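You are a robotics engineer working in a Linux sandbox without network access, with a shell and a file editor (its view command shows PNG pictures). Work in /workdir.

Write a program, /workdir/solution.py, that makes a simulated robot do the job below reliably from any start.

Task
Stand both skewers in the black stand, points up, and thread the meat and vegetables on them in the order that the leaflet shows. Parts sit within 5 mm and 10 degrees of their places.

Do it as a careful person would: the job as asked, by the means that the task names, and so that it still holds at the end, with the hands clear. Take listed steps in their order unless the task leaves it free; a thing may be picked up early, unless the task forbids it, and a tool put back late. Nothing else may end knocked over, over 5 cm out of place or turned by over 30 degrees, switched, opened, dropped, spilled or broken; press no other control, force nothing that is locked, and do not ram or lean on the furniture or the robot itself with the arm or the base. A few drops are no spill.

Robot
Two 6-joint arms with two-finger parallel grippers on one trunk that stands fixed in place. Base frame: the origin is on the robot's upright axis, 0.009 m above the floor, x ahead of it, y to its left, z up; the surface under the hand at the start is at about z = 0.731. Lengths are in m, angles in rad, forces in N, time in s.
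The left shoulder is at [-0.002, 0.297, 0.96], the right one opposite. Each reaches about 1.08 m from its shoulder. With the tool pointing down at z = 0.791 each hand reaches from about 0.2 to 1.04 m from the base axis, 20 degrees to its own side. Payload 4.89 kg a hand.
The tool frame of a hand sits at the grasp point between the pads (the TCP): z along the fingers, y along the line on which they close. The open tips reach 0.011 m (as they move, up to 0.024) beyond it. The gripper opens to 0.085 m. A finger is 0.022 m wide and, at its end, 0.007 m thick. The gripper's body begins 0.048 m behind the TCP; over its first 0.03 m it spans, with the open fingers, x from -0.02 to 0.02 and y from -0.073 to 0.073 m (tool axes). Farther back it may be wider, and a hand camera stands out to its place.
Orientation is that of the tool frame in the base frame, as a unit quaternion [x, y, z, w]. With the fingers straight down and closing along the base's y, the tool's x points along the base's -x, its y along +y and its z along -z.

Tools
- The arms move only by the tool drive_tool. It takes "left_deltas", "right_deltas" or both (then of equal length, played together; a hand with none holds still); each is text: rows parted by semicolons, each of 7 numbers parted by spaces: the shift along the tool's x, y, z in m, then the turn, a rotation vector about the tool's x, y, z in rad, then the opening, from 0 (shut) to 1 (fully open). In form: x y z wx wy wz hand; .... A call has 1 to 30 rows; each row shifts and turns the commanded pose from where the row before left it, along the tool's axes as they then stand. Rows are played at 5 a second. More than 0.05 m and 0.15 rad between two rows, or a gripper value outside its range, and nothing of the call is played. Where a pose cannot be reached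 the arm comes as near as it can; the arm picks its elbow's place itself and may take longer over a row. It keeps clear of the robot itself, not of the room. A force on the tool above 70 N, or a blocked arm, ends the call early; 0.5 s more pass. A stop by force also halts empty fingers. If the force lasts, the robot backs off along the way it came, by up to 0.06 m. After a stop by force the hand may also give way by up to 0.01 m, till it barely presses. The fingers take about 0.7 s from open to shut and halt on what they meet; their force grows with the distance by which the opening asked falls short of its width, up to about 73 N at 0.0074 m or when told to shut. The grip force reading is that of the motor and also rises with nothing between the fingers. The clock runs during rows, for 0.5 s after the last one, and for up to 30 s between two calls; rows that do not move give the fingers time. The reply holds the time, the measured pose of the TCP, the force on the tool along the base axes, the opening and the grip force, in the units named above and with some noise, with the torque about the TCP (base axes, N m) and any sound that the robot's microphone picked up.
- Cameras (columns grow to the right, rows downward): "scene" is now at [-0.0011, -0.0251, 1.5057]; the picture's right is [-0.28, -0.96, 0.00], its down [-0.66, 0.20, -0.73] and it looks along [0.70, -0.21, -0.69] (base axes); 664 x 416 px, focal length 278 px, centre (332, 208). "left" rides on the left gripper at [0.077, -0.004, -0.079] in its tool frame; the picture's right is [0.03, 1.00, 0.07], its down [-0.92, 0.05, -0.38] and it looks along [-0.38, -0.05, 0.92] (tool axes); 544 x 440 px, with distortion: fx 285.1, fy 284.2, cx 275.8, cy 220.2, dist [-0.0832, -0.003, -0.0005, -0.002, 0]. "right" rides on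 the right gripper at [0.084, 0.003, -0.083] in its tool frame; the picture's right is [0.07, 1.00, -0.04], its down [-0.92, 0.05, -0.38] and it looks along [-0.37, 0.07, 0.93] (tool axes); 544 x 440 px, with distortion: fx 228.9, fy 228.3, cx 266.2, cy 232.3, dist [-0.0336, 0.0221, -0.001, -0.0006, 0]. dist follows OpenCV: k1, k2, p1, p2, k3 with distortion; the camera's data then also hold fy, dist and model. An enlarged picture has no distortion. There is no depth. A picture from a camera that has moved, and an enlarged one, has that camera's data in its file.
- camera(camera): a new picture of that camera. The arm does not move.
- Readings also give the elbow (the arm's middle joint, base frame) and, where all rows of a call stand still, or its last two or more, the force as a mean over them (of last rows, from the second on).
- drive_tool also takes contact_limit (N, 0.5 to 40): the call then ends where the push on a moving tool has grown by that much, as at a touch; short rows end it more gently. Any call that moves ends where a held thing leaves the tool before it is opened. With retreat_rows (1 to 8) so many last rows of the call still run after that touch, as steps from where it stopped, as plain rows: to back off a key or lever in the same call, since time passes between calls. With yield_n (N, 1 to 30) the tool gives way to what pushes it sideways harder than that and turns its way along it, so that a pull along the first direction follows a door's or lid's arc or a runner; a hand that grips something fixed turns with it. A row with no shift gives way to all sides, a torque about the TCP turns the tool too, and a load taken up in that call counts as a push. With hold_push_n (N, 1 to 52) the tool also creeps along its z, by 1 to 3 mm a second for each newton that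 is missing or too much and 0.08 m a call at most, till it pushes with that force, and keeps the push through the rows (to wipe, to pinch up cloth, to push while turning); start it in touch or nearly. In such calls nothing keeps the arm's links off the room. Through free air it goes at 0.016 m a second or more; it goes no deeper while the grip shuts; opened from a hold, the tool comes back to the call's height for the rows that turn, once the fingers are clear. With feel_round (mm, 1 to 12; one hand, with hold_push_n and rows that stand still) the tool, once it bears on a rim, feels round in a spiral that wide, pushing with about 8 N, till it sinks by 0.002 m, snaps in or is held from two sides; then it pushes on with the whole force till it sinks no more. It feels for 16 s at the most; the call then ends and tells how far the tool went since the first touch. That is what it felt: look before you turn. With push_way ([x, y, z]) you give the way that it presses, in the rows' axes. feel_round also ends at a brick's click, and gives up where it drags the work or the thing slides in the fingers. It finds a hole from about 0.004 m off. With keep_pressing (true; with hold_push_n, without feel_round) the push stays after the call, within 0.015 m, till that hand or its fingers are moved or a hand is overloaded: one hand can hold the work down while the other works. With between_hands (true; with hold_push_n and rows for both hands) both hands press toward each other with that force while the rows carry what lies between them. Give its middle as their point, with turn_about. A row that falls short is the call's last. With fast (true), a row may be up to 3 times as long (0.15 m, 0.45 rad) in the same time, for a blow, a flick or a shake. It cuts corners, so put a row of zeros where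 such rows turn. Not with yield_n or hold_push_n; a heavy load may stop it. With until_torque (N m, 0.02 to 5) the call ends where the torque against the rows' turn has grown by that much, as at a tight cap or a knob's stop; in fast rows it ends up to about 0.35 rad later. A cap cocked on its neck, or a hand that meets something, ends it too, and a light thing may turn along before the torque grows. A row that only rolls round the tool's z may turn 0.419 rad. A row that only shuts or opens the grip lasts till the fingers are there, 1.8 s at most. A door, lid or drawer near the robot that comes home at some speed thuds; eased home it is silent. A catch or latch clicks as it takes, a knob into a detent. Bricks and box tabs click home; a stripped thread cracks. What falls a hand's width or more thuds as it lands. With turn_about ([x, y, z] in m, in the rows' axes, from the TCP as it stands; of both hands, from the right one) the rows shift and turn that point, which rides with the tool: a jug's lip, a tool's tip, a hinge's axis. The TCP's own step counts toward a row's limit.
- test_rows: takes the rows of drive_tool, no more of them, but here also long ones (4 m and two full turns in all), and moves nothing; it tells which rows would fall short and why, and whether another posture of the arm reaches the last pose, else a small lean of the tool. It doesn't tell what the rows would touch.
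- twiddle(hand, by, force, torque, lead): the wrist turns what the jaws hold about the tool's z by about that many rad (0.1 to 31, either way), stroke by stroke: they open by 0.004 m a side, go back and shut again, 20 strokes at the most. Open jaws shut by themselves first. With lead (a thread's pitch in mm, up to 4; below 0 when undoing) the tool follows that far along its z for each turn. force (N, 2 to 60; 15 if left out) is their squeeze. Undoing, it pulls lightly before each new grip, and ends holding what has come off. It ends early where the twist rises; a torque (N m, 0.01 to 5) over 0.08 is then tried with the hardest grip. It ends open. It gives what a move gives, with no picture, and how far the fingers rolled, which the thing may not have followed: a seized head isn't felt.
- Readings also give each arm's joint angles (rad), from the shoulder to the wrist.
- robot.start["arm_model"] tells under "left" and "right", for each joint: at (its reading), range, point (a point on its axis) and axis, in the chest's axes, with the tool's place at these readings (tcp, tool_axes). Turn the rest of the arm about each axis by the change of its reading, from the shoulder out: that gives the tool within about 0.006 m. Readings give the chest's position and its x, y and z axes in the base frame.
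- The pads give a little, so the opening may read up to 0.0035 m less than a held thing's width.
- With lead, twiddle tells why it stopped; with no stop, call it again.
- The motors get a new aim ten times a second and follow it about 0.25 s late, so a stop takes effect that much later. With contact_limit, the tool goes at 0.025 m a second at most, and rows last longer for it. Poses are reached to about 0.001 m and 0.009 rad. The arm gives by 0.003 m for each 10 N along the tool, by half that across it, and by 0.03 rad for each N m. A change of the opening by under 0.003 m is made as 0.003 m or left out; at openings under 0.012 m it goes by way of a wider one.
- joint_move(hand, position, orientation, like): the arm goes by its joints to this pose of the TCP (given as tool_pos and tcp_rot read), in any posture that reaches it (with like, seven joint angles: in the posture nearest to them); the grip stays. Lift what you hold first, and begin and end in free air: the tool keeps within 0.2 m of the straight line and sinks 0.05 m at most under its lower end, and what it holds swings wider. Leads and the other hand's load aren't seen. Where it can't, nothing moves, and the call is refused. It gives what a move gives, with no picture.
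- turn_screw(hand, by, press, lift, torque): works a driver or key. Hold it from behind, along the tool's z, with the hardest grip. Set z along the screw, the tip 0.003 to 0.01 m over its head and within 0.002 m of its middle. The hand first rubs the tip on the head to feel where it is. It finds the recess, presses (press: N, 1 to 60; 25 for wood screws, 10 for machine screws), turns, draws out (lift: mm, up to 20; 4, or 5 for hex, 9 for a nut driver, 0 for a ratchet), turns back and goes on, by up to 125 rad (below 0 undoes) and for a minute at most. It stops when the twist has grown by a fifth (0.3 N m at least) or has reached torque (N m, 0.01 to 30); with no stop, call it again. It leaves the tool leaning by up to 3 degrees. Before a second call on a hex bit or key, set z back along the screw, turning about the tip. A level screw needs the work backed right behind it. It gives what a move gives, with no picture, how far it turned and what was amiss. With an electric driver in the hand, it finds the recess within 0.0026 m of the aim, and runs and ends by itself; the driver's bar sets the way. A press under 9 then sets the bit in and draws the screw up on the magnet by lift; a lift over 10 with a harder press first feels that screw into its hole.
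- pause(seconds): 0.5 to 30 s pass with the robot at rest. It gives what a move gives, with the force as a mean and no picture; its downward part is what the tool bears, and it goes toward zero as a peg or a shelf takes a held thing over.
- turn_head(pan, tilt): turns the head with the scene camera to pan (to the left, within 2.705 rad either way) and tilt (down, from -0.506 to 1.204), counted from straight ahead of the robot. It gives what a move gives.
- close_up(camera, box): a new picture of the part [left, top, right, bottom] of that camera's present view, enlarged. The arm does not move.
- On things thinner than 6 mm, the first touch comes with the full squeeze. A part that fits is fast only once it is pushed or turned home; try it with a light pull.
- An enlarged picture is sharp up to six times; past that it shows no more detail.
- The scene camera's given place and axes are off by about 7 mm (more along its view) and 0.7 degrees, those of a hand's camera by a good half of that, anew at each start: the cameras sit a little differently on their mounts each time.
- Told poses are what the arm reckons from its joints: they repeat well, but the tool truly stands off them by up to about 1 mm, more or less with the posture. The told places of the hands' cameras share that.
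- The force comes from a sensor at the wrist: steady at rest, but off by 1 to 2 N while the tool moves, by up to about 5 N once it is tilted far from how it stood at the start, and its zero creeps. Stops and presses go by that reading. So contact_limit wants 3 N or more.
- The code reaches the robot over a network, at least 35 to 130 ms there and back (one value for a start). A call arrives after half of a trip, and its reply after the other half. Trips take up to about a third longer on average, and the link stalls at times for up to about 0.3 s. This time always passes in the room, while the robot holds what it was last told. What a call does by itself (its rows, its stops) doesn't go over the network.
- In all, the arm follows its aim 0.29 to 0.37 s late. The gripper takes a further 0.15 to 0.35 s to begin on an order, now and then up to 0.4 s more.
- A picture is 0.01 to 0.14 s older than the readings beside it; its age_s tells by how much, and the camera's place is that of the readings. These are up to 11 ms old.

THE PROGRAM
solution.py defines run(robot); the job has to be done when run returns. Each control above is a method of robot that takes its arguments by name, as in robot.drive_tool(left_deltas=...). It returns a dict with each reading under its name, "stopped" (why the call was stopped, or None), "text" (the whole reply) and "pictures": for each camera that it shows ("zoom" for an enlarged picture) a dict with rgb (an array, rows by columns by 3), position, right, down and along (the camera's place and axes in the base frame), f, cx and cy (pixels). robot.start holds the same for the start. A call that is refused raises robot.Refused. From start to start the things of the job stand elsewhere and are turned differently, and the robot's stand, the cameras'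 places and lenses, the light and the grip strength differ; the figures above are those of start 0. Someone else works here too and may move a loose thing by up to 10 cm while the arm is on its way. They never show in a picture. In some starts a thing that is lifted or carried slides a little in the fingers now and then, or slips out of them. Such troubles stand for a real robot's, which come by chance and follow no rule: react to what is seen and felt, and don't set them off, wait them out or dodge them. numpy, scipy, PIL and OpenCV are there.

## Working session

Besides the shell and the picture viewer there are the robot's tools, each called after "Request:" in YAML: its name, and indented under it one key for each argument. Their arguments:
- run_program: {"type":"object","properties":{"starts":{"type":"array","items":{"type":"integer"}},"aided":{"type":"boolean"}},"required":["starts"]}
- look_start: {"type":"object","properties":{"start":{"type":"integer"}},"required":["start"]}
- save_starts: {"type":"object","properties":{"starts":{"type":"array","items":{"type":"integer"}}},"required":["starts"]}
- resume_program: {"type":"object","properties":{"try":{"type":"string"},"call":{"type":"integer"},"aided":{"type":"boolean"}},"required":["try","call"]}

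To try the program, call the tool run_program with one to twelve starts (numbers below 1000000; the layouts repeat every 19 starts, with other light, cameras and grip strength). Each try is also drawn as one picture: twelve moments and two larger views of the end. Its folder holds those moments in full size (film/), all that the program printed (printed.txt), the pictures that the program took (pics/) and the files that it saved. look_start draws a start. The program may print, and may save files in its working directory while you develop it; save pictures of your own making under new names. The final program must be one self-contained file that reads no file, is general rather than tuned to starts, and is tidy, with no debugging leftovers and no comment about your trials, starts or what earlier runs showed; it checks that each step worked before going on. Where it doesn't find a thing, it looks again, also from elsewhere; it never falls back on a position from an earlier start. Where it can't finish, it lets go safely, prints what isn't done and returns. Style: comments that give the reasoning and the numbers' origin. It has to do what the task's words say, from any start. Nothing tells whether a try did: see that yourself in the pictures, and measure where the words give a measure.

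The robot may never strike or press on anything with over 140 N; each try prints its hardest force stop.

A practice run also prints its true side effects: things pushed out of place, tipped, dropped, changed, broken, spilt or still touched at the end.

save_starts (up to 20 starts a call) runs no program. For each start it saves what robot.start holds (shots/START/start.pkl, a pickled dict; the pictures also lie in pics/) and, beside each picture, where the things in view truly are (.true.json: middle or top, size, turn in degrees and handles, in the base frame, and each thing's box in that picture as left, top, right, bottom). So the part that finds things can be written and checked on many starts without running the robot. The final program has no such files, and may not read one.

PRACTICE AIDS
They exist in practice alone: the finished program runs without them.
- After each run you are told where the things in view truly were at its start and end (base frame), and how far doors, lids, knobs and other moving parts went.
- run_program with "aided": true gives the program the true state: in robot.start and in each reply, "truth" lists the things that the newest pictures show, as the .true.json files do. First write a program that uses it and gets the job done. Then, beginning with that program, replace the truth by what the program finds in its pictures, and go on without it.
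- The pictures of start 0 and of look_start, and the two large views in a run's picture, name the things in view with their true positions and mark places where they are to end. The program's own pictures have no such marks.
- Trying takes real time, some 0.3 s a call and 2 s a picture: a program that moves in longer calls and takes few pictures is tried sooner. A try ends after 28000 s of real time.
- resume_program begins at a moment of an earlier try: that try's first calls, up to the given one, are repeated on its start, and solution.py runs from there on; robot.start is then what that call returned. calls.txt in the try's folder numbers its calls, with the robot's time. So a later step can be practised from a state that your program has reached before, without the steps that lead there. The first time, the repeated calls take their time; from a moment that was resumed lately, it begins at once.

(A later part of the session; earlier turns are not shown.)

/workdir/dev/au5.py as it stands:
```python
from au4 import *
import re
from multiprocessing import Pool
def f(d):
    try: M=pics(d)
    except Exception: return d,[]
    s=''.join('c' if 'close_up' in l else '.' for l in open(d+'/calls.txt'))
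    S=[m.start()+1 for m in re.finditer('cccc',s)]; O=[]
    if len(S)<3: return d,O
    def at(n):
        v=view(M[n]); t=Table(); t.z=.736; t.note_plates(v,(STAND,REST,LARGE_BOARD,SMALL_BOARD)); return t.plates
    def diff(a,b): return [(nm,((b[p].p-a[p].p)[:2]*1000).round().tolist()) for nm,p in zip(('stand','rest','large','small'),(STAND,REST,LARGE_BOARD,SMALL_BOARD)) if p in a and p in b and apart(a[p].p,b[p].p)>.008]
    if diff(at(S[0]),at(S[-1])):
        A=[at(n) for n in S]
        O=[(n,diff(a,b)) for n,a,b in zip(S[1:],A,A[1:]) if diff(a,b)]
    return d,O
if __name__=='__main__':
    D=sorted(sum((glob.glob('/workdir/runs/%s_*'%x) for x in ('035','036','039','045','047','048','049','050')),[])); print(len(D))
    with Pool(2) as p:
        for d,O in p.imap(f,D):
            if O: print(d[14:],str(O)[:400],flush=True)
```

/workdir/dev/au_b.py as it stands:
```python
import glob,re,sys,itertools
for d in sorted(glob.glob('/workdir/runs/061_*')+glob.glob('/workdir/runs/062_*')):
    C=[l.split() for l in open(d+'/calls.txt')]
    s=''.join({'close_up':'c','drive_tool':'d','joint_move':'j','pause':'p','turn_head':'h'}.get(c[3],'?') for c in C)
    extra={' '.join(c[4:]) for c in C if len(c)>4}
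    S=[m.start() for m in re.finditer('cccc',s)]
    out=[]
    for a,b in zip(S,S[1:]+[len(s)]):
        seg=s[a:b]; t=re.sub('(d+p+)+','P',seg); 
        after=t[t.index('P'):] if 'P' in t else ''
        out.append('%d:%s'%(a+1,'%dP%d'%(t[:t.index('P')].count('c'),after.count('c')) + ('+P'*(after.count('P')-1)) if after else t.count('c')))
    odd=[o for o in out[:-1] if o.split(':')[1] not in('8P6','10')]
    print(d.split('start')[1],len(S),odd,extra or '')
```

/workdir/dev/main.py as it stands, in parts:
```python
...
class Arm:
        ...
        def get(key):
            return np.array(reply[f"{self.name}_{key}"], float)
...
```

Request:
run_program:
  starts: [1112,1113,1114,1115,1116,1117,1118,1119,1120,1121,1122,1123]

```text
start 1112: the program ran to its end; ended at 2234 s after 1673 calls; force stops 0; side effects: none; picture: runs/062_start1112/film.png
truly, at the start (base frame, m): skewer stand middle [0.884, -0.179, 0.754], turned 84.0 degrees; steel skewer middle [0.709, -0.188, 0.763], turned -175.0 degrees; steel skewer middle [0.762, -0.196, 0.763], turned 171.0 degrees; red onion round middle [0.976, -0.553, 0.744], turned -117.0 degrees; lamb cube middle [0.687, -0.009, 0.75], turned 3.0 degrees; green pepper chunk middle [0.891, -0.36, 0.756], turned -155.0 degrees; lamb cube middle [0.729, 0.133, 0.75], turned 73.0 degrees; small tomato middle [0.701, -0.367, 0.752], turned 171.0 degrees; aubergine round middle [0.832, -0.476, 0.759], turned -135.0 degrees; kofte ball middle [0.881, 0.026, 0.758], turned 13.0 degrees; aubergine round middle [0.74, -0.565, 0.759], turned 138.0 degrees; kofte ball middle [0.808, 0.273, 0.748], turned 16.0 degrees; small tomato middle [0.775, -0.421, 0.762], turned 166.0 degrees; meat board middle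 [0.883, 0.083, 0.741], turned -108.0 degrees; skewer rest middle [0.739, -0.163, 0.751], turned -90.0 degrees; vegetable board middle [0.832, -0.473, 0.741], turned -96.0 degrees
truly, at the end (base frame, m): skewer stand middle [0.884, -0.179, 0.754], turned 84.0 degrees; steel skewer middle [0.89, -0.124, 0.858], turned 72.0 degrees; steel skewer middle [0.878, -0.233, 0.858], turned 65.0 degrees; red onion round middle [0.891, -0.124, 0.815], turned -88.0 degrees; lamb cube middle [0.891, -0.125, 0.837], turned -6.0 degrees; green pepper chunk middle [0.891, -0.123, 0.861], turned 172.0 degrees; lamb cube middle [0.89, -0.124, 0.885], turned 85.0 degrees; small tomato middle [0.891, -0.124, 0.915], turned -169.0 degrees; aubergine round middle [0.877, -0.233, 0.82], turned -116.0 degrees; kofte ball middle [0.878, -0.234, 0.845], turned 1.0 degrees; aubergine round middle [0.877, -0.234, 0.87], turned 162.0 degrees; kofte ball middle [0.879, -0.232, 0.895], turned -25.0 degrees; small tomato middle [0.879, -0.232, 0.923], turned -175.0 degrees

start 1113: the program ran to its end; ended at 2131 s after 1550 calls; force stops 0; side effects: none; picture: runs/062_start1113/film.png
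truly, at the start (base frame, m): skewer stand middle [0.872, -0.002, 0.762], turned -75.0 degrees; steel skewer middle [0.66, -0.064, 0.771], turned -160.0 degrees; steel skewer middle [0.718, -0.049, 0.771], turned -160.0 degrees; red onion round middle [0.693, -0.223, 0.752], turned 72.0 degrees; lamb cube middle [0.946, 0.333, 0.758], turned 93.0 degrees; green pepper chunk middle [0.746, -0.281, 0.759], turned 69.0 degrees; lamb cube middle [0.674, 0.126, 0.758], turned -137.0 degrees; small tomato middle [0.984, -0.215, 0.76], turned 22.0 degrees; aubergine round middle [0.859, -0.362, 0.767], turned 17.0 degrees; kofte ball middle [0.707, 0.308, 0.761], turned 74.0 degrees; aubergine round middle [0.704, -0.502, 0.757], turned 53.0 degrees; kofte ball middle [0.774, 0.368, 0.76], turned -47.0 degrees; small tomato middle [0.679, -0.301, 0.76], turned 39.0 degrees; meat board middle [0.84, 0.272, 0.749], turned -64.0 degrees; skewer rest middle [0.683, -0.033, 0.759], turned -75.0 degrees; vegetable board middle [0.865, -0.34, 0.749], turned -78.0 degrees
truly, at the end (base frame, m): skewer stand middle [0.872, -0.002, 0.762], turned -75.0 degrees; steel skewer middle [0.886, -0.055, 0.866], turned 76.0 degrees; steel skewer middle [0.858, 0.051, 0.866], turned 79.0 degrees; red onion round middle [0.857, 0.052, 0.823], turned 113.0 degrees; lamb cube middle [0.859, 0.051, 0.844], turned 110.0 degrees; green pepper chunk middle [0.858, 0.052, 0.868], turned -77.0 degrees; lamb cube middle [0.858, 0.051, 0.892], turned -164.0 degrees; small tomato middle [0.887, -0.054, 0.931], turned 43.0 degrees; aubergine round middle [0.887, -0.054, 0.828], turned 46.0 degrees; kofte ball middle [0.887, -0.055, 0.853], turned -144.0 degrees; aubergine round middle [0.888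, -0.055, 0.878], turned 93.0 degrees; kofte ball middle [0.887, -0.054, 0.903], turned -112.0 degrees; small tomato middle [0.859, 0.051, 0.922], turned 79.0 degrees

start 1114: the program ran to its end; ended at 2310 s after 1697 calls; force stops 0; side effects: none; picture: runs/062_start1114/film.png
truly, at the start (base frame, m): skewer stand middle [0.896, -0.089, 0.761], turned -102.0 degrees; steel skewer middle [0.669, -0.128, 0.77], turned -168.0 degrees; steel skewer middle [0.739, -0.122, 0.77], turned 17.0 degrees; red onion round middle [0.732, -0.396, 0.751], turned -57.0 degrees; lamb cube middle [0.862, 0.342, 0.757], turned -163.0 degrees; green pepper chunk middle [0.829, -0.603, 0.753], turned 59.0 degrees; lamb cube middle [0.79, -0.005, 0.757], turned 99.0 degrees; small tomato middle [0.694, -0.305, 0.759], turned 154.0 degrees; aubergine round middle [0.974, -0.278, 0.756], turned -70.0 degrees; kofte ball middle [0.963, 0.127, 0.755], turned 127.0 degrees; aubergine round middle [0.898, -0.347, 0.766], turned -62.0 degrees; kofte ball middle [0.738, 0.255, 0.755], turned 120.0 degrees; small tomato middle [0.852, -0.269, 0.769], turned -45.0 degrees; meat board middle [0.844, 0.184, 0.748], turned -98.0 degrees; vegetable board middle [0.872, -0.393, 0.748], turned -80.0 degrees; skewer rest middle [0.696, -0.1, 0.758], turned -83.0 degrees
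truly, at the end (base frame, m): skewer stand middle [0.896, -0.089, 0.761], turned -102.0 degrees; steel skewer middle [0.907, -0.035, 0.865], turned 73.0 degrees; steel skewer middle [0.885, -0.143, 0.865], turned 71.0 degrees; red onion round middle [0.906, -0.035, 0.821], turned -44.0 degrees; lamb cube middle [0.909, -0.036, 0.891], turned 169.0 degrees; green pepper chunk middle [0.907, -0.034, 0.867], turned 79.0 degrees; lamb cube middle [0.907, -0.035, 0.843], turned 79.0 degrees; small tomato middle [0.909, -0.035, 0.921], turned 158.0 degrees; aubergine round middle [0.885, -0.142, 0.876], turned -73.0 degrees; kofte ball middle [0.885, -0.143, 0.901], turned 110.0 degrees; aubergine round middle [0.884, -0.142, 0.826], turned -49.0 degrees; kofte ball middle [0.884, -0.144, 0.851], turned 103.0 degrees; small tomato middle [0.886, -0.143, 0.929], turned -42.0 degrees

start 1115: the program ran to its end; ended at 1985 s after 1403 calls; force stops 0; side effects: none; picture: runs/062_start1115/film.png
truly, at the start (base frame, m): skewer stand middle [0.878, -0.087, 0.754], turned -101.0 degrees; steel skewer middle [0.693, -0.093, 0.763], turned -169.0 degrees; steel skewer middle [0.752, -0.088, 0.763], turned -169.0 degrees; red onion round middle [0.694, -0.386, 0.744], turned 98.0 degrees; lamb cube middle [0.821, 0.078, 0.76], turned 74.0 degrees; green pepper chunk middle [0.838, -0.311, 0.756], turned 103.0 degrees; lamb cube middle [0.94, 0.351, 0.75], turned 170.0 degrees; small tomato middle [0.975, -0.281, 0.752], turned 83.0 degrees; aubergine round middle [0.905, -0.306, 0.759], turned -100.0 degrees; kofte ball middle [0.704, 0.136, 0.758], turned 168.0 degrees; aubergine round middle [0.873, -0.576, 0.749], turned 162.0 degrees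; kofte ball middle [0.773, 0.372, 0.748], turned -130.0 degrees; small tomato middle [0.688, -0.279, 0.752], turned 161.0 degrees; meat board middle [0.787, 0.178, 0.741], turned -107.0 degrees; skewer rest middle [0.72, -0.066, 0.751], turned -85.0 degrees; vegetable board middle [0.88, -0.376, 0.741], turned -75.0 degrees
truly, at the end (base frame, m): skewer stand middle [0.878, -0.087, 0.754], turned -101.0 degrees; steel skewer middle [0.867, -0.141, 0.858], turned 71.0 degrees; steel skewer middle [0.889, -0.033, 0.858], turned 73.0 degrees; red onion round middle [0.889, -0.033, 0.815], turned 111.0 degrees; lamb cube middle [0.89, -0.033, 0.884], turned 80.0 degrees; green pepper chunk middle [0.888, -0.033, 0.861], turned 169.0 degrees; lamb cube middle [0.888, -0.033, 0.837], turned 167.0 degrees; small tomato middle [0.868, -0.141, 0.923], turned 92.0 degrees; aubergine round middle [0.866, -0.14, 0.82], turned -96.0 degrees; kofte ball middle [0.868, -0.142, 0.895], turned 142.0 degrees; aubergine round middle [0.866, -0.141, 0.87], turned -174.0 degrees; kofte ball middle [0.867, -0.141, 0.845], turned -168.0 degrees; small tomato middle [0.89, -0.034, 0.914], turned 166.0 degrees

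start 1116: the program ran to its end; ended at 1676 s after 1167 calls; force stops 0; side effects: none; picture: runs/062_start1116/film.png
truly, at the start (base frame, m): skewer stand middle [0.911, -0.098, 0.757], turned -82.0 degrees; steel skewer middle [0.699, -0.029, 0.766], turned -160.0 degrees; steel skewer middle [0.744, -0.041, 0.766], turned -173.0 degrees; red onion round middle [0.694, -0.314, 0.747], turned -47.0 degrees; lamb cube middle [0.815, 0.069, 0.753], turned -11.0 degrees; green pepper chunk middle [0.7, -0.555, 0.749], turned 154.0 degrees; lamb cube middle [0.782, -0.403, 0.763], turned 2.0 degrees; small tomato middle [0.849, 0.296, 0.765], turned 90.0 degrees; aubergine round middle [0.924, -0.404, 0.762], turned -21.0 degrees; kofte ball middle [0.631, -0.035, 0.751], turned 92.0 degrees; aubergine round middle [0.669, -0.476, 0.752], turned 67.0 degrees; kofte ball middle [0.8, 0.222, 0.761], turned 130.0 degrees; small tomato middle [0.7, -0.25, 0.755], turned -173.0 degrees; skewer rest middle [0.72, -0.008, 0.754], turned -92.0 degrees; meat board middle [0.845, 0.233, 0.744], turned -93.0 degrees
truly, at the end (base frame, m): skewer stand middle [0.911, -0.098, 0.757], turned -82.0 degrees; steel skewer middle [0.919, -0.152, 0.861], turned 70.0 degrees; steel skewer middle [0.903, -0.044, 0.861], turned 72.0 degrees; red onion round middle [0.903, -0.043, 0.818], turned -33.0 degrees; lamb cube middle [0.903, -0.044, 0.887], turned 10.0 degrees; green pepper chunk middle [0.902, -0.042, 0.864], turned -174.0 degrees; lamb cube middle [0.901, -0.044, 0.84], turned 10.0 degrees; small tomato middle [0.92, -0.152, 0.926], turned 63.0 degrees; aubergine round middle [0.919, -0.151, 0.823], turned 2.0 degrees; kofte ball middle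 [0.918, -0.152, 0.848], turned 86.0 degrees; aubergine round middle [0.918, -0.152, 0.873], turned 100.0 degrees; kofte ball middle [0.917, -0.152, 0.898], turned 108.0 degrees; small tomato middle [0.902, -0.044, 0.917], turned -155.0 degrees

start 1117: the program ran to its end; ended at 1711 s after 1171 calls; force stops 0; side effects: none; picture: runs/062_start1117/film.png
truly, at the start (base frame, m): skewer stand middle [0.879, -0.196, 0.755], turned -93.0 degrees; steel skewer middle [0.628, -0.305, 0.764], turned 165.0 degrees; steel skewer middle [0.693, -0.308, 0.764], turned -179.0 degrees; red onion round middle [0.804, 0.167, 0.755], turned 160.0 degrees; lamb cube middle [0.616, 0.01, 0.751], turned -170.0 degrees; green pepper chunk middle [0.66, -0.451, 0.747], turned 90.0 degrees; lamb cube middle [0.683, 0.02, 0.751], turned 77.0 degrees; small tomato middle [0.642, -0.562, 0.753], turned -65.0 degrees; aubergine round middle [0.883, -0.636, 0.76], turned -134.0 degrees; kofte ball middle [0.997, 0.041, 0.749], turned -80.0 degrees; aubergine round middle [0.908, -0.568, 0.76], turned 39.0 degrees; kofte ball middle [0.807, -0.464, 0.759], turned -177.0 degrees; small tomato middle [0.963, -0.364, 0.753], turned -5.0 degrees; skewer rest middle [0.665, -0.281, 0.752], turned -95.0 degrees; meat board middle [0.875, 0.088, 0.742], turned -91.0 degrees
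truly, at the end (base frame, m): skewer stand middle [0.879, -0.196, 0.755], turned -93.0 degrees; steel skewer middle [0.876, -0.251, 0.859], turned 64.0 degrees; steel skewer middle [0.883, -0.141, 0.859], turned 70.0 degrees; red onion round middle [0.884, -0.142, 0.815], turned 141.0 degrees; lamb cube middle [0.884, -0.142, 0.885], turned 177.0 degrees; green pepper chunk middle [0.882, -0.141, 0.861], turned 172.0 degrees; lamb cube middle [0.882, -0.141, 0.837], turned 89.0 degrees; small tomato middle [0.876, -0.25, 0.923], turned -28.0 degrees; aubergine round middle [0.875, -0.25, 0.82], turned -112.0 degrees; kofte ball middle [0.877, -0.251, 0.895], turned -103.0 degrees; aubergine round middle [0.875, -0.251, 0.87], turned 66.0 degrees; kofte ball middle [0.876, -0.252, 0.845], turned -160.0 degrees; small tomato middle [0.883, -0.14, 0.915], turned 6.0 degrees

start 1118: the program ran to its end; ended at 1868 s after 1415 calls; force stops 0; side effects: none; picture: runs/062_start1118/film.png
truly, at the start (base frame, m): skewer stand middle [0.911, -0.069, 0.76], turned -74.0 degrees; steel skewer middle [0.716, -0.135, 0.769], turned -141.0 degrees; steel skewer middle [0.769, -0.096, 0.769], turned -147.0 degrees; red onion round middle [0.714, -0.287, 0.75], turned 34.0 degrees; lamb cube middle [0.661, 0.046, 0.756], turned 55.0 degrees; green pepper chunk middle [0.808, 0.153, 0.762], turned -138.0 degrees; lamb cube middle [0.848, -0.379, 0.766], turned -75.0 degrees; small tomato middle [1.026, -0.436, 0.758], turned -103.0 degrees; aubergine round middle [0.691, -0.372, 0.755], turned 19.0 degrees; kofte ball middle [0.73, 0.075, 0.759], turned -83.0 degrees; aubergine round middle [0.905, -0.517, 0.765], turned -45.0 degrees;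 kofte ball middle [0.789, 0.226, 0.764], turned -151.0 degrees; small tomato middle [0.75, -0.551, 0.758], turned 41.0 degrees; skewer rest middle [0.731, -0.088, 0.757], turned -63.0 degrees; meat board middle [0.812, 0.184, 0.747], turned -93.0 degrees; vegetable board middle [0.893, -0.398, 0.747], turned -81.0 degrees
truly, at the end (base frame, m): skewer stand middle [0.911, -0.069, 0.76], turned -74.0 degrees; steel skewer middle [0.896, -0.016, 0.864], turned 74.0 degrees; steel skewer middle [0.927, -0.123, 0.864], turned 67.0 degrees; red onion round middle [0.895, -0.016, 0.821], turned 55.0 degrees; lamb cube middle [0.896, -0.016, 0.843], turned 18.0 degrees; green pepper chunk middle [0.896, -0.016, 0.867], turned -164.0 degrees; lamb cube middle [0.896, -0.017, 0.891], turned -71.0 degrees; small tomato middle [0.898, -0.017, 0.921], turned -77.0 degrees; aubergine round middle [0.926, -0.123, 0.826], turned 36.0 degrees; kofte ball middle [0.927, -0.122, 0.901], turned -28.0 degrees; aubergine round middle [0.926, -0.124, 0.876], turned -19.0 degrees; kofte ball middle [0.926, -0.124, 0.851], turned -175.0 degrees; small tomato middle [0.927, -0.122, 0.929], turned 67.0 degrees

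start 1119: the program ran to its end; ended at 1831 s after 1308 calls; force stops 0; side effects: none; picture: runs/062_start1119/film.png
truly, at the start (base frame, m): skewer stand middle [0.888, -0.199, 0.752], turned 96.0 degrees; steel skewer middle [0.689, -0.135, 0.761], turned -172.0 degrees; steel skewer middle [0.74, -0.141, 0.761], turned -178.0 degrees; red onion round middle [0.91, -0.541, 0.752], turned -160.0 degrees; lamb cube middle [0.734, -0.427, 0.758], turned 47.0 degrees; green pepper chunk middle [0.954, 0.062, 0.754], turned -147.0 degrees; lamb cube middle [0.869, 0.11, 0.758], turned -105.0 degrees; small tomato middle [0.913, -0.398, 0.751], turned -156.0 degrees; aubergine round middle [0.777, -0.639, 0.757], turned -19.0 degrees; kofte ball middle [0.663, 0.044, 0.746], turned 164.0 degrees; aubergine round middle [0.66, -0.417, 0.747], turned 39.0 degrees; kofte ball middle [0.889, -0.023, 0.746], turned -3.0 degrees; small tomato middle [0.627, -0.297, 0.75], turned -131.0 degrees; skewer rest middle [0.711, -0.115, 0.749], turned -93.0 degrees
truly, at the end (base frame, m): skewer stand middle [0.888, -0.199, 0.752], turned 96.0 degrees; steel skewer middle [0.882, -0.144, 0.856], turned 71.0 degrees; steel skewer middle [0.894, -0.254, 0.856], turned 65.0 degrees; red onion round middle [0.882, -0.145, 0.813], turned -128.0 degrees; lamb cube middle [0.883, -0.145, 0.883], turned 97.0 degrees; green pepper chunk middle [0.881, -0.144, 0.859], turned -171.0 degrees; lamb cube middle [0.881, -0.143, 0.835], turned -83.0 degrees; small tomato middle [0.895, -0.254, 0.921], turned -154.0 degrees; aubergine round middle [0.895, -0.254, 0.868], turned 13.0 degrees; kofte ball middle [0.894, -0.254, 0.843], turned 135.0 degrees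; aubergine round middle [0.893, -0.254, 0.818], turned 51.0 degrees; kofte ball middle [0.895, -0.254, 0.893], turned 34.0 degrees; small tomato middle [0.883, -0.145, 0.913], turned -120.0 degrees

start 1120: the program ran to its end; ended at 2209 s after 1735 calls; force stops 0; side effects: none; picture: runs/062_start1120/film.png
truly, at the start (base frame, m): skewer stand middle [0.876, -0.257, 0.753], turned -85.0 degrees; steel skewer middle [0.704, -0.252, 0.762], turned 180.0 degrees; steel skewer middle [0.764, -0.257, 0.762], turned 180.0 degrees; red onion round middle [0.946, -0.704, 0.743], turned 77.0 degrees; lamb cube middle [0.67, -0.015, 0.749], turned 124.0 degrees; green pepper chunk middle [0.992, -0.368, 0.745], turned -9.0 degrees; lamb cube middle [0.772, 0.123, 0.749], turned 170.0 degrees; small tomato middle [0.714, -0.761, 0.751], turned -43.0 degrees; aubergine round middle [0.812, -0.432, 0.758], turned 46.0 degrees; kofte ball middle [0.811, -0.018, 0.757], turned 169.0 degrees; kofte ball middle [0.706, -0.085, 0.747], turned -27.0 degrees; small tomato middle [0.841, -0.5, 0.761], turned 65.0 degrees; vegetable board middle [0.794, -0.555, 0.74], turned -73.0 degrees; skewer rest middle [0.736, -0.23, 0.75], turned -96.0 degrees; meat board middle [0.895, 0.028, 0.74], turned -29.0 degrees
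truly, at the end (base frame, m): skewer stand middle [0.877, -0.257, 0.753], turned -85.0 degrees; steel skewer middle [0.882, -0.312, 0.857], turned 61.0 degrees; steel skewer middle [0.872, -0.203, 0.857], turned 68.0 degrees; red onion round middle [0.871, -0.203, 0.814], turned 117.0 degrees; lamb cube middle [0.873, -0.203, 0.836], turned 103.0 degrees; green pepper chunk middle [0.872, -0.203, 0.86], turned 4.0 degrees; lamb cube middle [0.873, -0.203, 0.884], turned 180.0 degrees; small tomato middle [0.883, -0.312, 0.922], turned -8.0 degrees; aubergine round middle [0.882, -0.311, 0.819], turned 51.0 degrees; kofte ball middle [0.882, -0.311, 0.844], turned 144.0 degrees; aubergine round middle [0.883, -0.313, 0.869], turned -5.0 degrees; kofte ball middle [0.882, -0.313, 0.894], turned -83.0 degrees; small tomato middle [0.872, -0.203, 0.914], turned 96.0 degrees

start 1121: the program ran to its end; ended at 1981 s after 1411 calls; force stops 0; side effects: none; picture: runs/062_start1121/film.png
truly, at the start (base frame, m): skewer stand middle [0.874, -0.188, 0.749], turned -102.0 degrees; steel skewer middle [0.685, -0.169, 0.758], turned 172.0 degrees; steel skewer middle [0.748, -0.176, 0.758], turned -176.0 degrees; red onion round middle [0.916, -0.496, 0.739], turned 24.0 degrees; lamb cube middle [0.781, 0.137, 0.745], turned -162.0 degrees; green pepper chunk middle [0.723, -0.564, 0.751], turned -19.0 degrees; lamb cube middle [0.681, -0.01, 0.745], turned 63.0 degrees; small tomato middle [0.927, -0.651, 0.747], turned -102.0 degrees; aubergine round middle [0.695, -0.513, 0.754], turned -8.0 degrees; kofte ball middle [0.828, -0.004, 0.753], turned 148.0 degrees; aubergine round middle [0.757, -0.352, 0.754], turned 172.0 degrees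; kofte ball middle [0.931, -0.033, 0.748], turned -121.0 degrees; small tomato middle [0.919, -0.581, 0.747], turned 91.0 degrees; vegetable board middle [0.765, -0.457, 0.736], turned -99.0 degrees; skewer rest middle [0.719, -0.152, 0.746], turned -103.0 degrees; meat board middle [0.906, 0.083, 0.736], turned -92.0 degrees
truly, at the end (base frame, m): skewer stand middle [0.874, -0.188, 0.749], turned -102.0 degrees; steel skewer middle [0.862, -0.242, 0.853], turned 64.0 degrees; steel skewer middle [0.885, -0.134, 0.853], turned 71.0 degrees; red onion round middle [0.885, -0.134, 0.81], turned 37.0 degrees; lamb cube middle [0.886, -0.134, 0.88], turned 169.0 degrees; green pepper chunk middle [0.885, -0.135, 0.856], turned -100.0 degrees; lamb cube middle [0.886, -0.135, 0.832], turned 78.0 degrees; small tomato middle [0.886, -0.133, 0.91], turned -38.0 degrees; aubergine round middle [0.862, -0.243, 0.865], turned 16.0 degrees; kofte ball middle [0.861, -0.242, 0.84], turned 131.0 degrees; aubergine round middle [0.861, -0.241, 0.815], turned 175.0 degrees; kofte ball middle [0.862, -0.242, 0.89], turned -106.0 degrees; small tomato middle [0.863, -0.241, 0.918], turned 114.0 degrees

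start 1122: the program ran to its end; ended at 1759 s after 1271 calls; force stops 0; side effects: none; picture: runs/062_start1122/film.png
truly, at the start (base frame, m): skewer stand middle [0.883, -0.041, 0.764], turned 120.0 degrees; steel skewer middle [0.684, -0.044, 0.773], turned -170.0 degrees; steel skewer middle [0.744, -0.04, 0.773], turned -170.0 degrees; red onion round middle [0.919, -0.233, 0.764], turned -29.0 degrees; lamb cube middle [0.655, 0.18, 0.76], turned -22.0 degrees; green pepper chunk middle [1.027, -0.304, 0.756], turned -73.0 degrees; lamb cube middle [0.789, 0.129, 0.764], turned 74.0 degrees; small tomato middle [0.625, -0.119, 0.762], turned -141.0 degrees; aubergine round middle [0.707, -0.299, 0.759], turned -110.0 degrees; kofte ball middle [0.6, 0.043, 0.758], turned 141.0 degrees; aubergine round middle [0.935, -0.397, 0.769], turned -13.0 degrees; kofte ball middle [0.626, 0.261, 0.758], turned -142.0 degrees; small tomato middle [0.82, -0.431, 0.772], turned 3.0 degrees; skewer rest middle [0.712, -0.017, 0.761], turned -85.0 degrees; vegetable board middle [0.874, -0.339, 0.751], turned -89.0 degrees
truly, at the end (base frame, m): skewer stand middle [0.883, -0.041, 0.764], turned 120.0 degrees; steel skewer middle [0.855, 0.006, 0.868], turned 80.0 degrees; steel skewer middle [0.911, -0.088, 0.868], turned 69.0 degrees; red onion round middle [0.854, 0.006, 0.825], turned -12.0 degrees; lamb cube middle [0.854, 0.006, 0.847], turned -58.0 degrees; green pepper chunk middle [0.854, 0.006, 0.871], turned -58.0 degrees; lamb cube middle [0.856, 0.007, 0.895], turned -149.0 degrees; small tomato middle [0.855, 0.007, 0.925], turned -135.0 degrees; aubergine round middle [0.91, -0.089, 0.83], turned -94.0 degrees; kofte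 ball middle [0.912, -0.088, 0.905], turned 127.0 degrees; aubergine round middle [0.91, -0.089, 0.88], turned -17.0 degrees; kofte ball middle [0.91, -0.089, 0.855], turned -166.0 degrees; small tomato middle [0.912, -0.089, 0.933], turned 29.0 degrees

start 1123: the program ran to its end; ended at 1923 s after 1343 calls; force stops 0; side effects: none; picture: runs/062_start1123/film.png
truly, at the start (base frame, m): 
truly, at the end (base frame, m): skewer stand middle [0.844, -0.159, 0.75], turned -78.0 degrees; steel skewer middle [0.856, -0.213, 0.854], turned 66.0 degrees; steel skewer middle [0.833, -0.105, 0.854], turned 73.0 degrees; red onion round middle [0.832, -0.105, 0.811], turned 178.0 degrees; lamb cube middle [0.833, -0.106, 0.833], turned 103.0 degrees; green pepper chunk middle [0.832, -0.105, 0.856], turned -174.0 degrees; lamb cube middle [0.835, -0.106, 0.88], turned 103.0 degrees; small tomato middle [0.856, -0.213, 0.919], turned -109.0 degrees; aubergine round middle [0.855, -0.214, 0.866], turned 120.0 degrees; kofte ball middle [0.856, -0.213, 0.891], turned -21.0 degrees; aubergine round middle [0.857, -0.214, 0.816], turned 115.0 degrees; kofte ball middle [0.856, -0.213, 0.841], turned 5.0 degrees; small tomato middle [0.835, -0.106, 0.91], turned -14.0 degrees
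```

```bash
cd /workdir; cd dev; python au_b.py; sed -e "s#('035','036','039','045','047','048','049','050')#('061','062')#" au5.py > au5_b.py; timeout 550 python au5_b.py; cat ../runs/062_*/printed.txt | head; cat au4.py
```

```text
1100 13 [] 
1101 13 [] 
1102 13 [] 
1103 14 ['946:7'] 
1104 13 [] 
1105 13 [] 
1106 13 [] 
1107 15 ['806:7', '820:8P3', '998:22P6'] 
1108 13 [] 
1109 13 [] 
1110 13 [] 
1111 13 [] 
1112 14 ['1049:8P3'] 
1113 13 [] 
1114 13 [] 
1115 13 [] 
1116 13 ['106:13'] 
1117 14 ['79:7', '127:24'] 
1118 13 [] 
1119 13 [] 
1120 13 [] 
1121 13 [] 
1122 14 ['848:7'] 
1123 13 [] 
24
061_start1103 [(269, [('large', [57.0, -625.0]), ('small', [-53.0, 555.0])]), (400, [('large', [-57.0, 625.0]), ('small', [53.0, -555.0])]), (946, [('large', [57.0, -625.0]), ('small', [-53.0, 555.0])])]
061_start1106 [(92, [('large', [18.0, -542.0]), ('small', [-34.0, 536.0])])]
062_start1112 [(269, [('large', [14.0, 542.0]), ('small', [-49.0, -513.0])]), (399, [('large', [-14.0, -542.0]), ('small', [49.0, 513.0])]), (897, [('large', [-49.0, -40.0])])]
from off import *
import json
def pics(d):
    P=sorted(glob.glob(d+'/pics/*_zoom.png'),key=lambda f:int(f.split('/')[-1].split('_')[0]))
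    N=[int(l.split()[0]) for l in open(d+'/calls.txt') if 'close_up' in l]; return dict(zip(N,P))
def view(f):
    j=json.load(open(f[:-3]+'json')); j['rgb']=cv2.imread(f)[...,::-1]; return View(Cam('scene'),j)
if __name__=='__main__':
    M=pics('/workdir/runs/049_start707')
    for n in (628,992,1241,1363):
        v=view(M[n]); print(n,[(p.p.round(3)*1000,round(bearing(p.m[:,0])/DEG,1),round(f,2)) for p,f in find_plate(v,SMALL_BOARD,.736)[:1]])
```

View /workdir/runs/062_start1120/film.png

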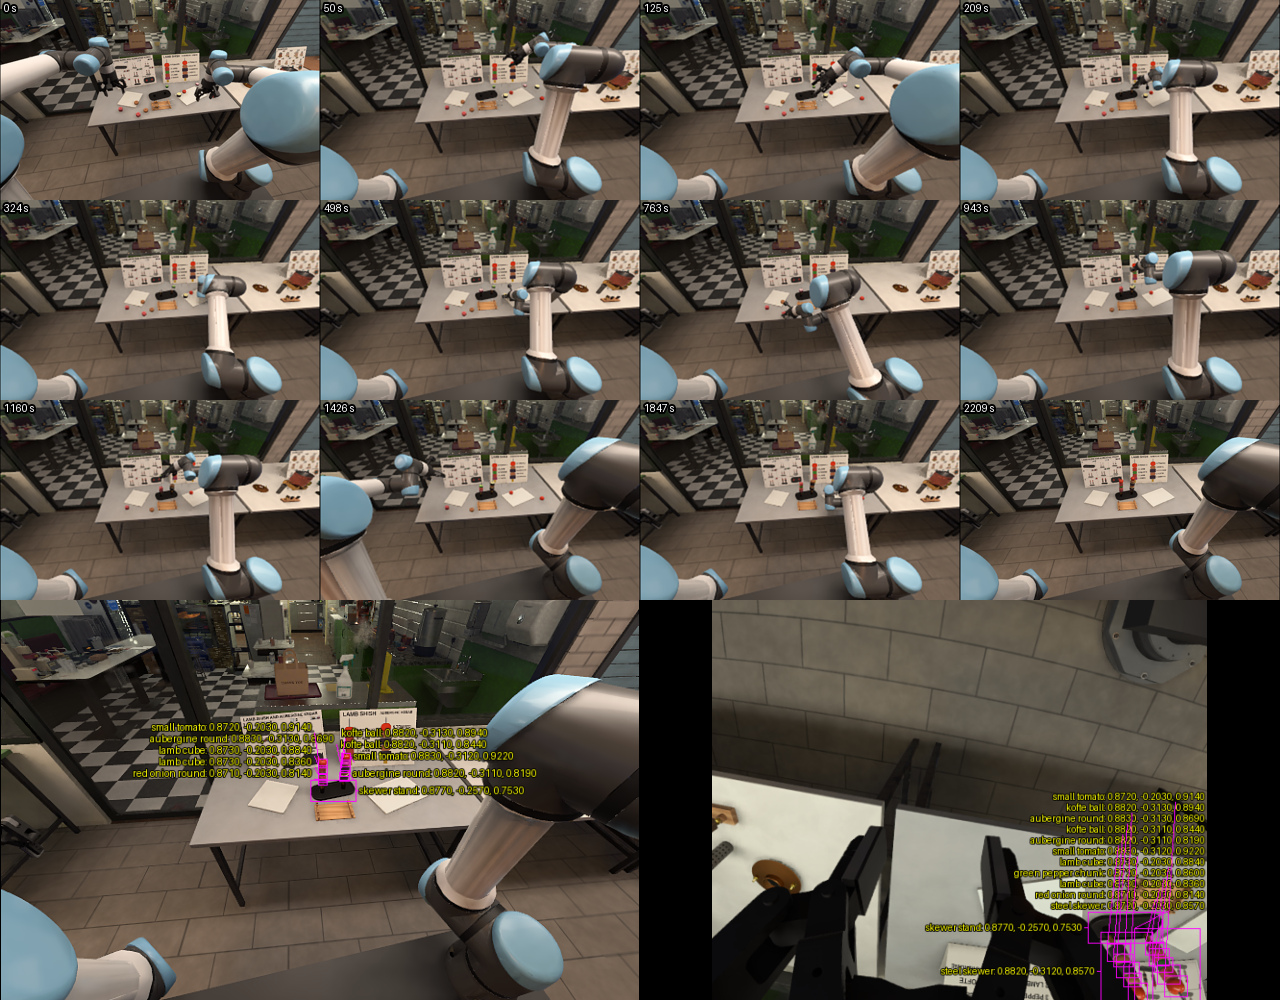

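```bash
cd /workdir/dev; cat > au7.py <<'E'
import glob,re,sys,cv2,numpy as np
def pics(d):
    P=sorted(glob.glob(d+'/pics/*_zoom.png'),key=lambda f:int(f.split('/')[-1].split('_')[0]))
    N=[int(l.split()[0]) for l in open(d+'/calls.txt') if 'close_up' in l]; return dict(zip(N,P))
def sheet(d,ns,out,cols=4,w=480,h=330):
    M=pics(d); T=[]
    for n in ns:
        if n not in M: continue
        im=cv2.resize(cv2.imread(M[n]),(w,h)); cv2.putText(im,str(n),(5,22),0,.8,(0,255,255),2); T.append(im)
    while len(T)%cols: T.append(np.zeros_like(T[0]))
    cv2.imwrite(out,np.vstack([np.hstack(T[i:i+cols]) for i in range(0,len(T),cols)]))
def surveys(d):
    s=''.join('c' if 'close_up' in l else '.' for l in open(d+'/calls.txt'))
    return [m.start()+1 for m in re.finditer('cccc',s)]
def seq(d,a,b):
    C=[l.split() for l in open(d+'/calls.txt')]
    return ''.join({'close_up':'c','drive_tool':'d','joint_move':'j','pause':'p','turn_head':'h'}.get(c[3],'?') for c in C[a-1:b])
if __name__=='__main__':
    d='/workdir/runs/062_start1112'; S=surveys(d); print(S); sheet(d,S[2:],'/workdir/tmp/a1112.png')
    for d in ('062_start1116','062_start1117','062_start1113','062_start1122','061_start1103','061_start1107'):
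        d='/workdir/runs/'+d; S=surveys(d); print(d,S); print(seq(d,1,170))
E
python au7.py
```

```text
[79, 107, 134, 269, 399, 491, 626, 757, 897, 1049, 1199, 1376, 1555, 1665]
/workdir/runs/062_start1116 [78, 106, 140, 247, 364, 477, 540, 645, 761, 880, 956, 1058, 1163]
jdjdpppppddpppppdhcccjdcjdcjdcjdcjdcjdcjdcjdcjdcjjdcjdcjdcjdcjdcjdcjdcjdcjdcjcccccjdcjdcddddddddcccdddddjcccccjdcjdcddddddddcccdddcccdddddjcccccjdcjdcjdcdddppddppddppddpp
/workdir/runs/062_start1117 [79, 99, 127, 199, 317, 428, 531, 587, 682, 798, 875, 953, 1061, 1163]
djdjdpppppddpppppdhcccjdcjdcjdcjdcjdcjdcjdcjdcjdcjjdcjdcjdcjjjjdcjdcjdcjdcjdcjcccccjdcjdcddddddddjcccccjdcjdcddddddddcccdddddjccccjdcjdcjdcjdcjdcjdcjdcjdcjdcjdcjjdcjdcjdc
/workdir/runs/062_start1113 [79, 107, 135, 296, 462, 659, 735, 843, 991, 1120, 1225, 1363, 1546]
djdjdpppppddpppppdhcccjdcjdcjdcjdcjdcjdcjdcjdcjdcjjdcjdcjdcjdcjdcjdcjdcjdcjdcjcccccjdcjdcddddddddcccdddddjcccccjdcjdcddddddddcccdddddjcccccjdcjdcjjdcdddppddppddppddppppdd
/workdir/runs/062_start1122 [78, 106, 134, 286, 414, 506, 637, 730, 848, 862, 964, 1044, 1155, 1267]
djjdpppppddpppppdhcccjdcjdcjdcjdcjdcjdcjdcjdcjdcjjdcjdcjdcjdcjdcjdcjdcjdcjdcjcccccjdcjdcddddddddcccdddddjcccccjdcjdcddddddddcccdddddjcccccjdcjdcjdcdddpppddpppddppddppddpp
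/workdir/runs/061_start1103 [78, 106, 134, 269, 400, 525, 673, 818, 946, 960, 1042, 1141, 1289, 1421]
djjdpppppddpppppdhcccjdcjdcjdcjdcjdcjdcjdcjdcjdcjjdcjdcjdcjdcjdcjdcjdcjdcjdcjcccccjdcjdcddddddddcccdddddjcccccjdcjdcddddddddcccdddddjcccccjdcjdcjdcdddppddppddppddppddppdd
/workdir/runs/061_start1107 [78, 106, 134, 256, 367, 480, 571, 690, 806, 820, 998, 1149, 1284, 1462, 1574]
djjdpppppddpppppdhcccjdcjdcjdcjdcjdcjdcjdcjdcjdcjjdcjdcjdcjdcjdcjdcjdcjdcjdcjcccccjdcjdcddddddddcccdddddjcccccjdcjdcddddddddcccdddddjcccccjdcjdcjdcdddppddppddpppddppddppd
```

View /workdir/tmp/a1112.png

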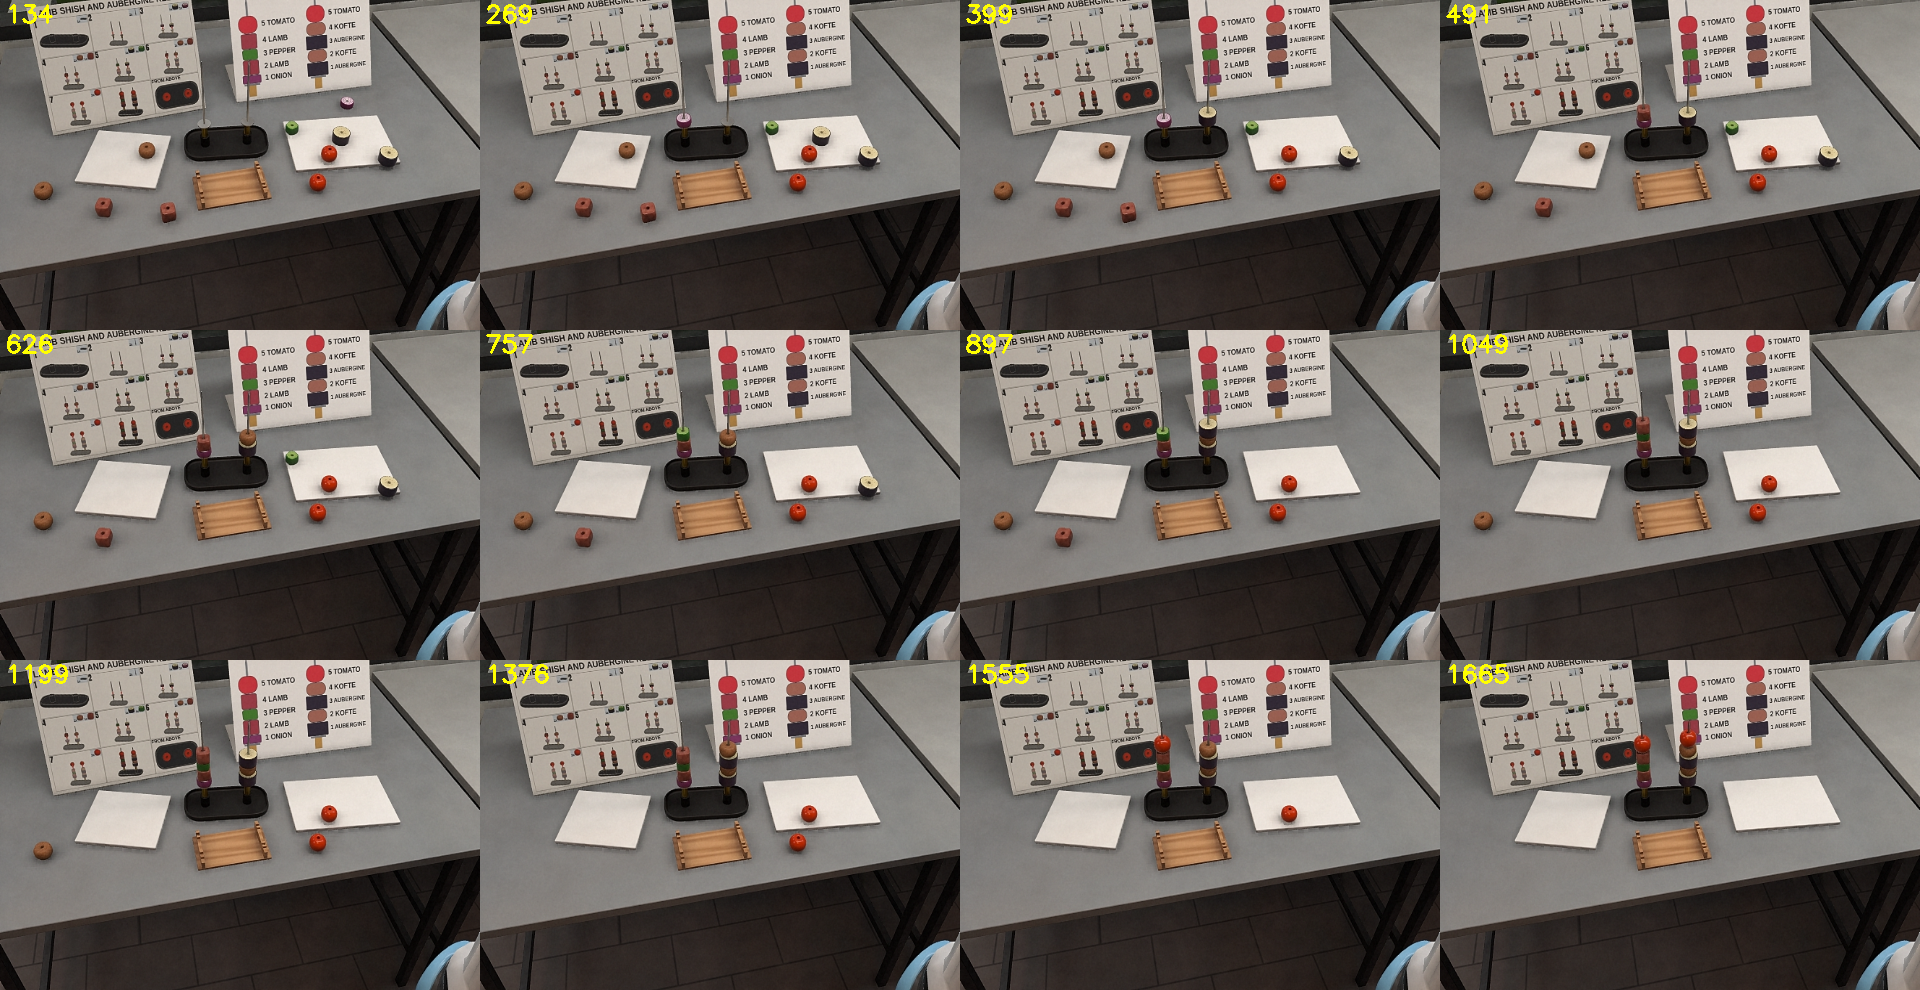

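```bash
cd /workdir/dev; cat > au8.py <<'E'
from au7 import *
R='/workdir/runs/'
d=R+'062_start1117'; print(seq(d,79,230)); M=pics(d); ns=[n for n in M if 79<=n<=204]; print(ns)
sheet(d,[79,86,89,99,106,109,118,119,127]+[n for n in ns if n>175][:20],'/workdir/tmp/a1117.png',cols=5,w=384,h=280)
d=R+'061_start1107'; print(seq(d,806,1150)); M=pics(d); ns=[n for n in M if 806<=n<=1149]; print(ns)
sheet(d,[806,813,816,820,827,830,833]+[n for n in ns if 840<n<=998]+[1149,1574],'/workdir/tmp/a1107.png',cols=5,w=384,h=280)
d=R+'062_start1116'; M=pics(d); ns=[n for n in M if 106<=n<=140]; print(ns)
sheet(d,[106]+[n for n in ns if n>110],'/workdir/tmp/a1116.png',cols=5,w=384,h=280)
E
python au8.py; grep -n "def stand_skewer\|def set_skewer\|def .*skewer" ../solution.py
```

```text
cccccjdcjdcddddddddjcccccjdcjdcddddddddcccdddddjccccjdcjdcjdcjdcjdcjdcjdcjdcjdcjdcjjdcjdcjdcjdcjcjdcjdcddddddddcccdddddjcccccjdcjdcjjdcdddppddppddpppddp
[79, 80, 81, 82, 83, 86, 89, 99, 100, 101, 102, 103, 106, 109, 118, 119, 120, 127, 128, 129, 130, 133, 136, 139, 142, 145, 148, 151, 154, 157, 160, 164, 167, 170, 173, 175, 178, 181, 190, 191, 192, 199, 200, 201, 202, 203]
cccccjdcjdcddjcccccjdcjdcjdcdddppddppddppddppddppddppddppddppddppddppddpppppddpppppddppddppddppddppddppddppddppddppddppddppddppddppddppddppddppddpppppddpppppddpppppddppddpppppddpppppcdcppcdddjccccjdcjdcjdcjdcjdcjdcjdcjdcjdcjdcjjdcjdcjdcjdcjcjdcjdcjdcdddppddppddppddppddpppddpppppddpppppddpppppddpppppddpppppddppddppddpppppcdcdddccddcddcddddddjcc
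[806, 807, 808, 809, 810, 813, 816, 820, 821, 822, 823, 824, 827, 830, 833, 988, 990, 993, 998, 999, 1000, 1001, 1004, 1007, 1010, 1013, 1016, 1019, 1022, 1025, 1028, 1031, 1035, 1038, 1041, 1044, 1046, 1049, 1052, 1055, 1128, 1130, 1134, 1135, 1138, 1141, 1149]
[106, 107, 108, 109, 110, 113, 116, 125, 126, 127, 131, 132, 133, 140]
727:def slide_to_handle(view, skewer, reach):
742:def find_skewers(view, table):
804:def sight_skewer(view, skewer, reach, length):
838:def skewer_plane(view, skewer, length):
847:def skewer_in_planes(skewer, planes):
993:    def note_skewers(self, views):
1154:def way_onto_skewer(table, hold, side, kind, grip):
1201:def hold_on_skewer(table, arm, skewer, slant):
1221:def way_for_skewer(table, arm, side, grip):
1492:    def stand_skewer(self, side):
1508:    def take_skewer(self, hold, skewer, slant):
```

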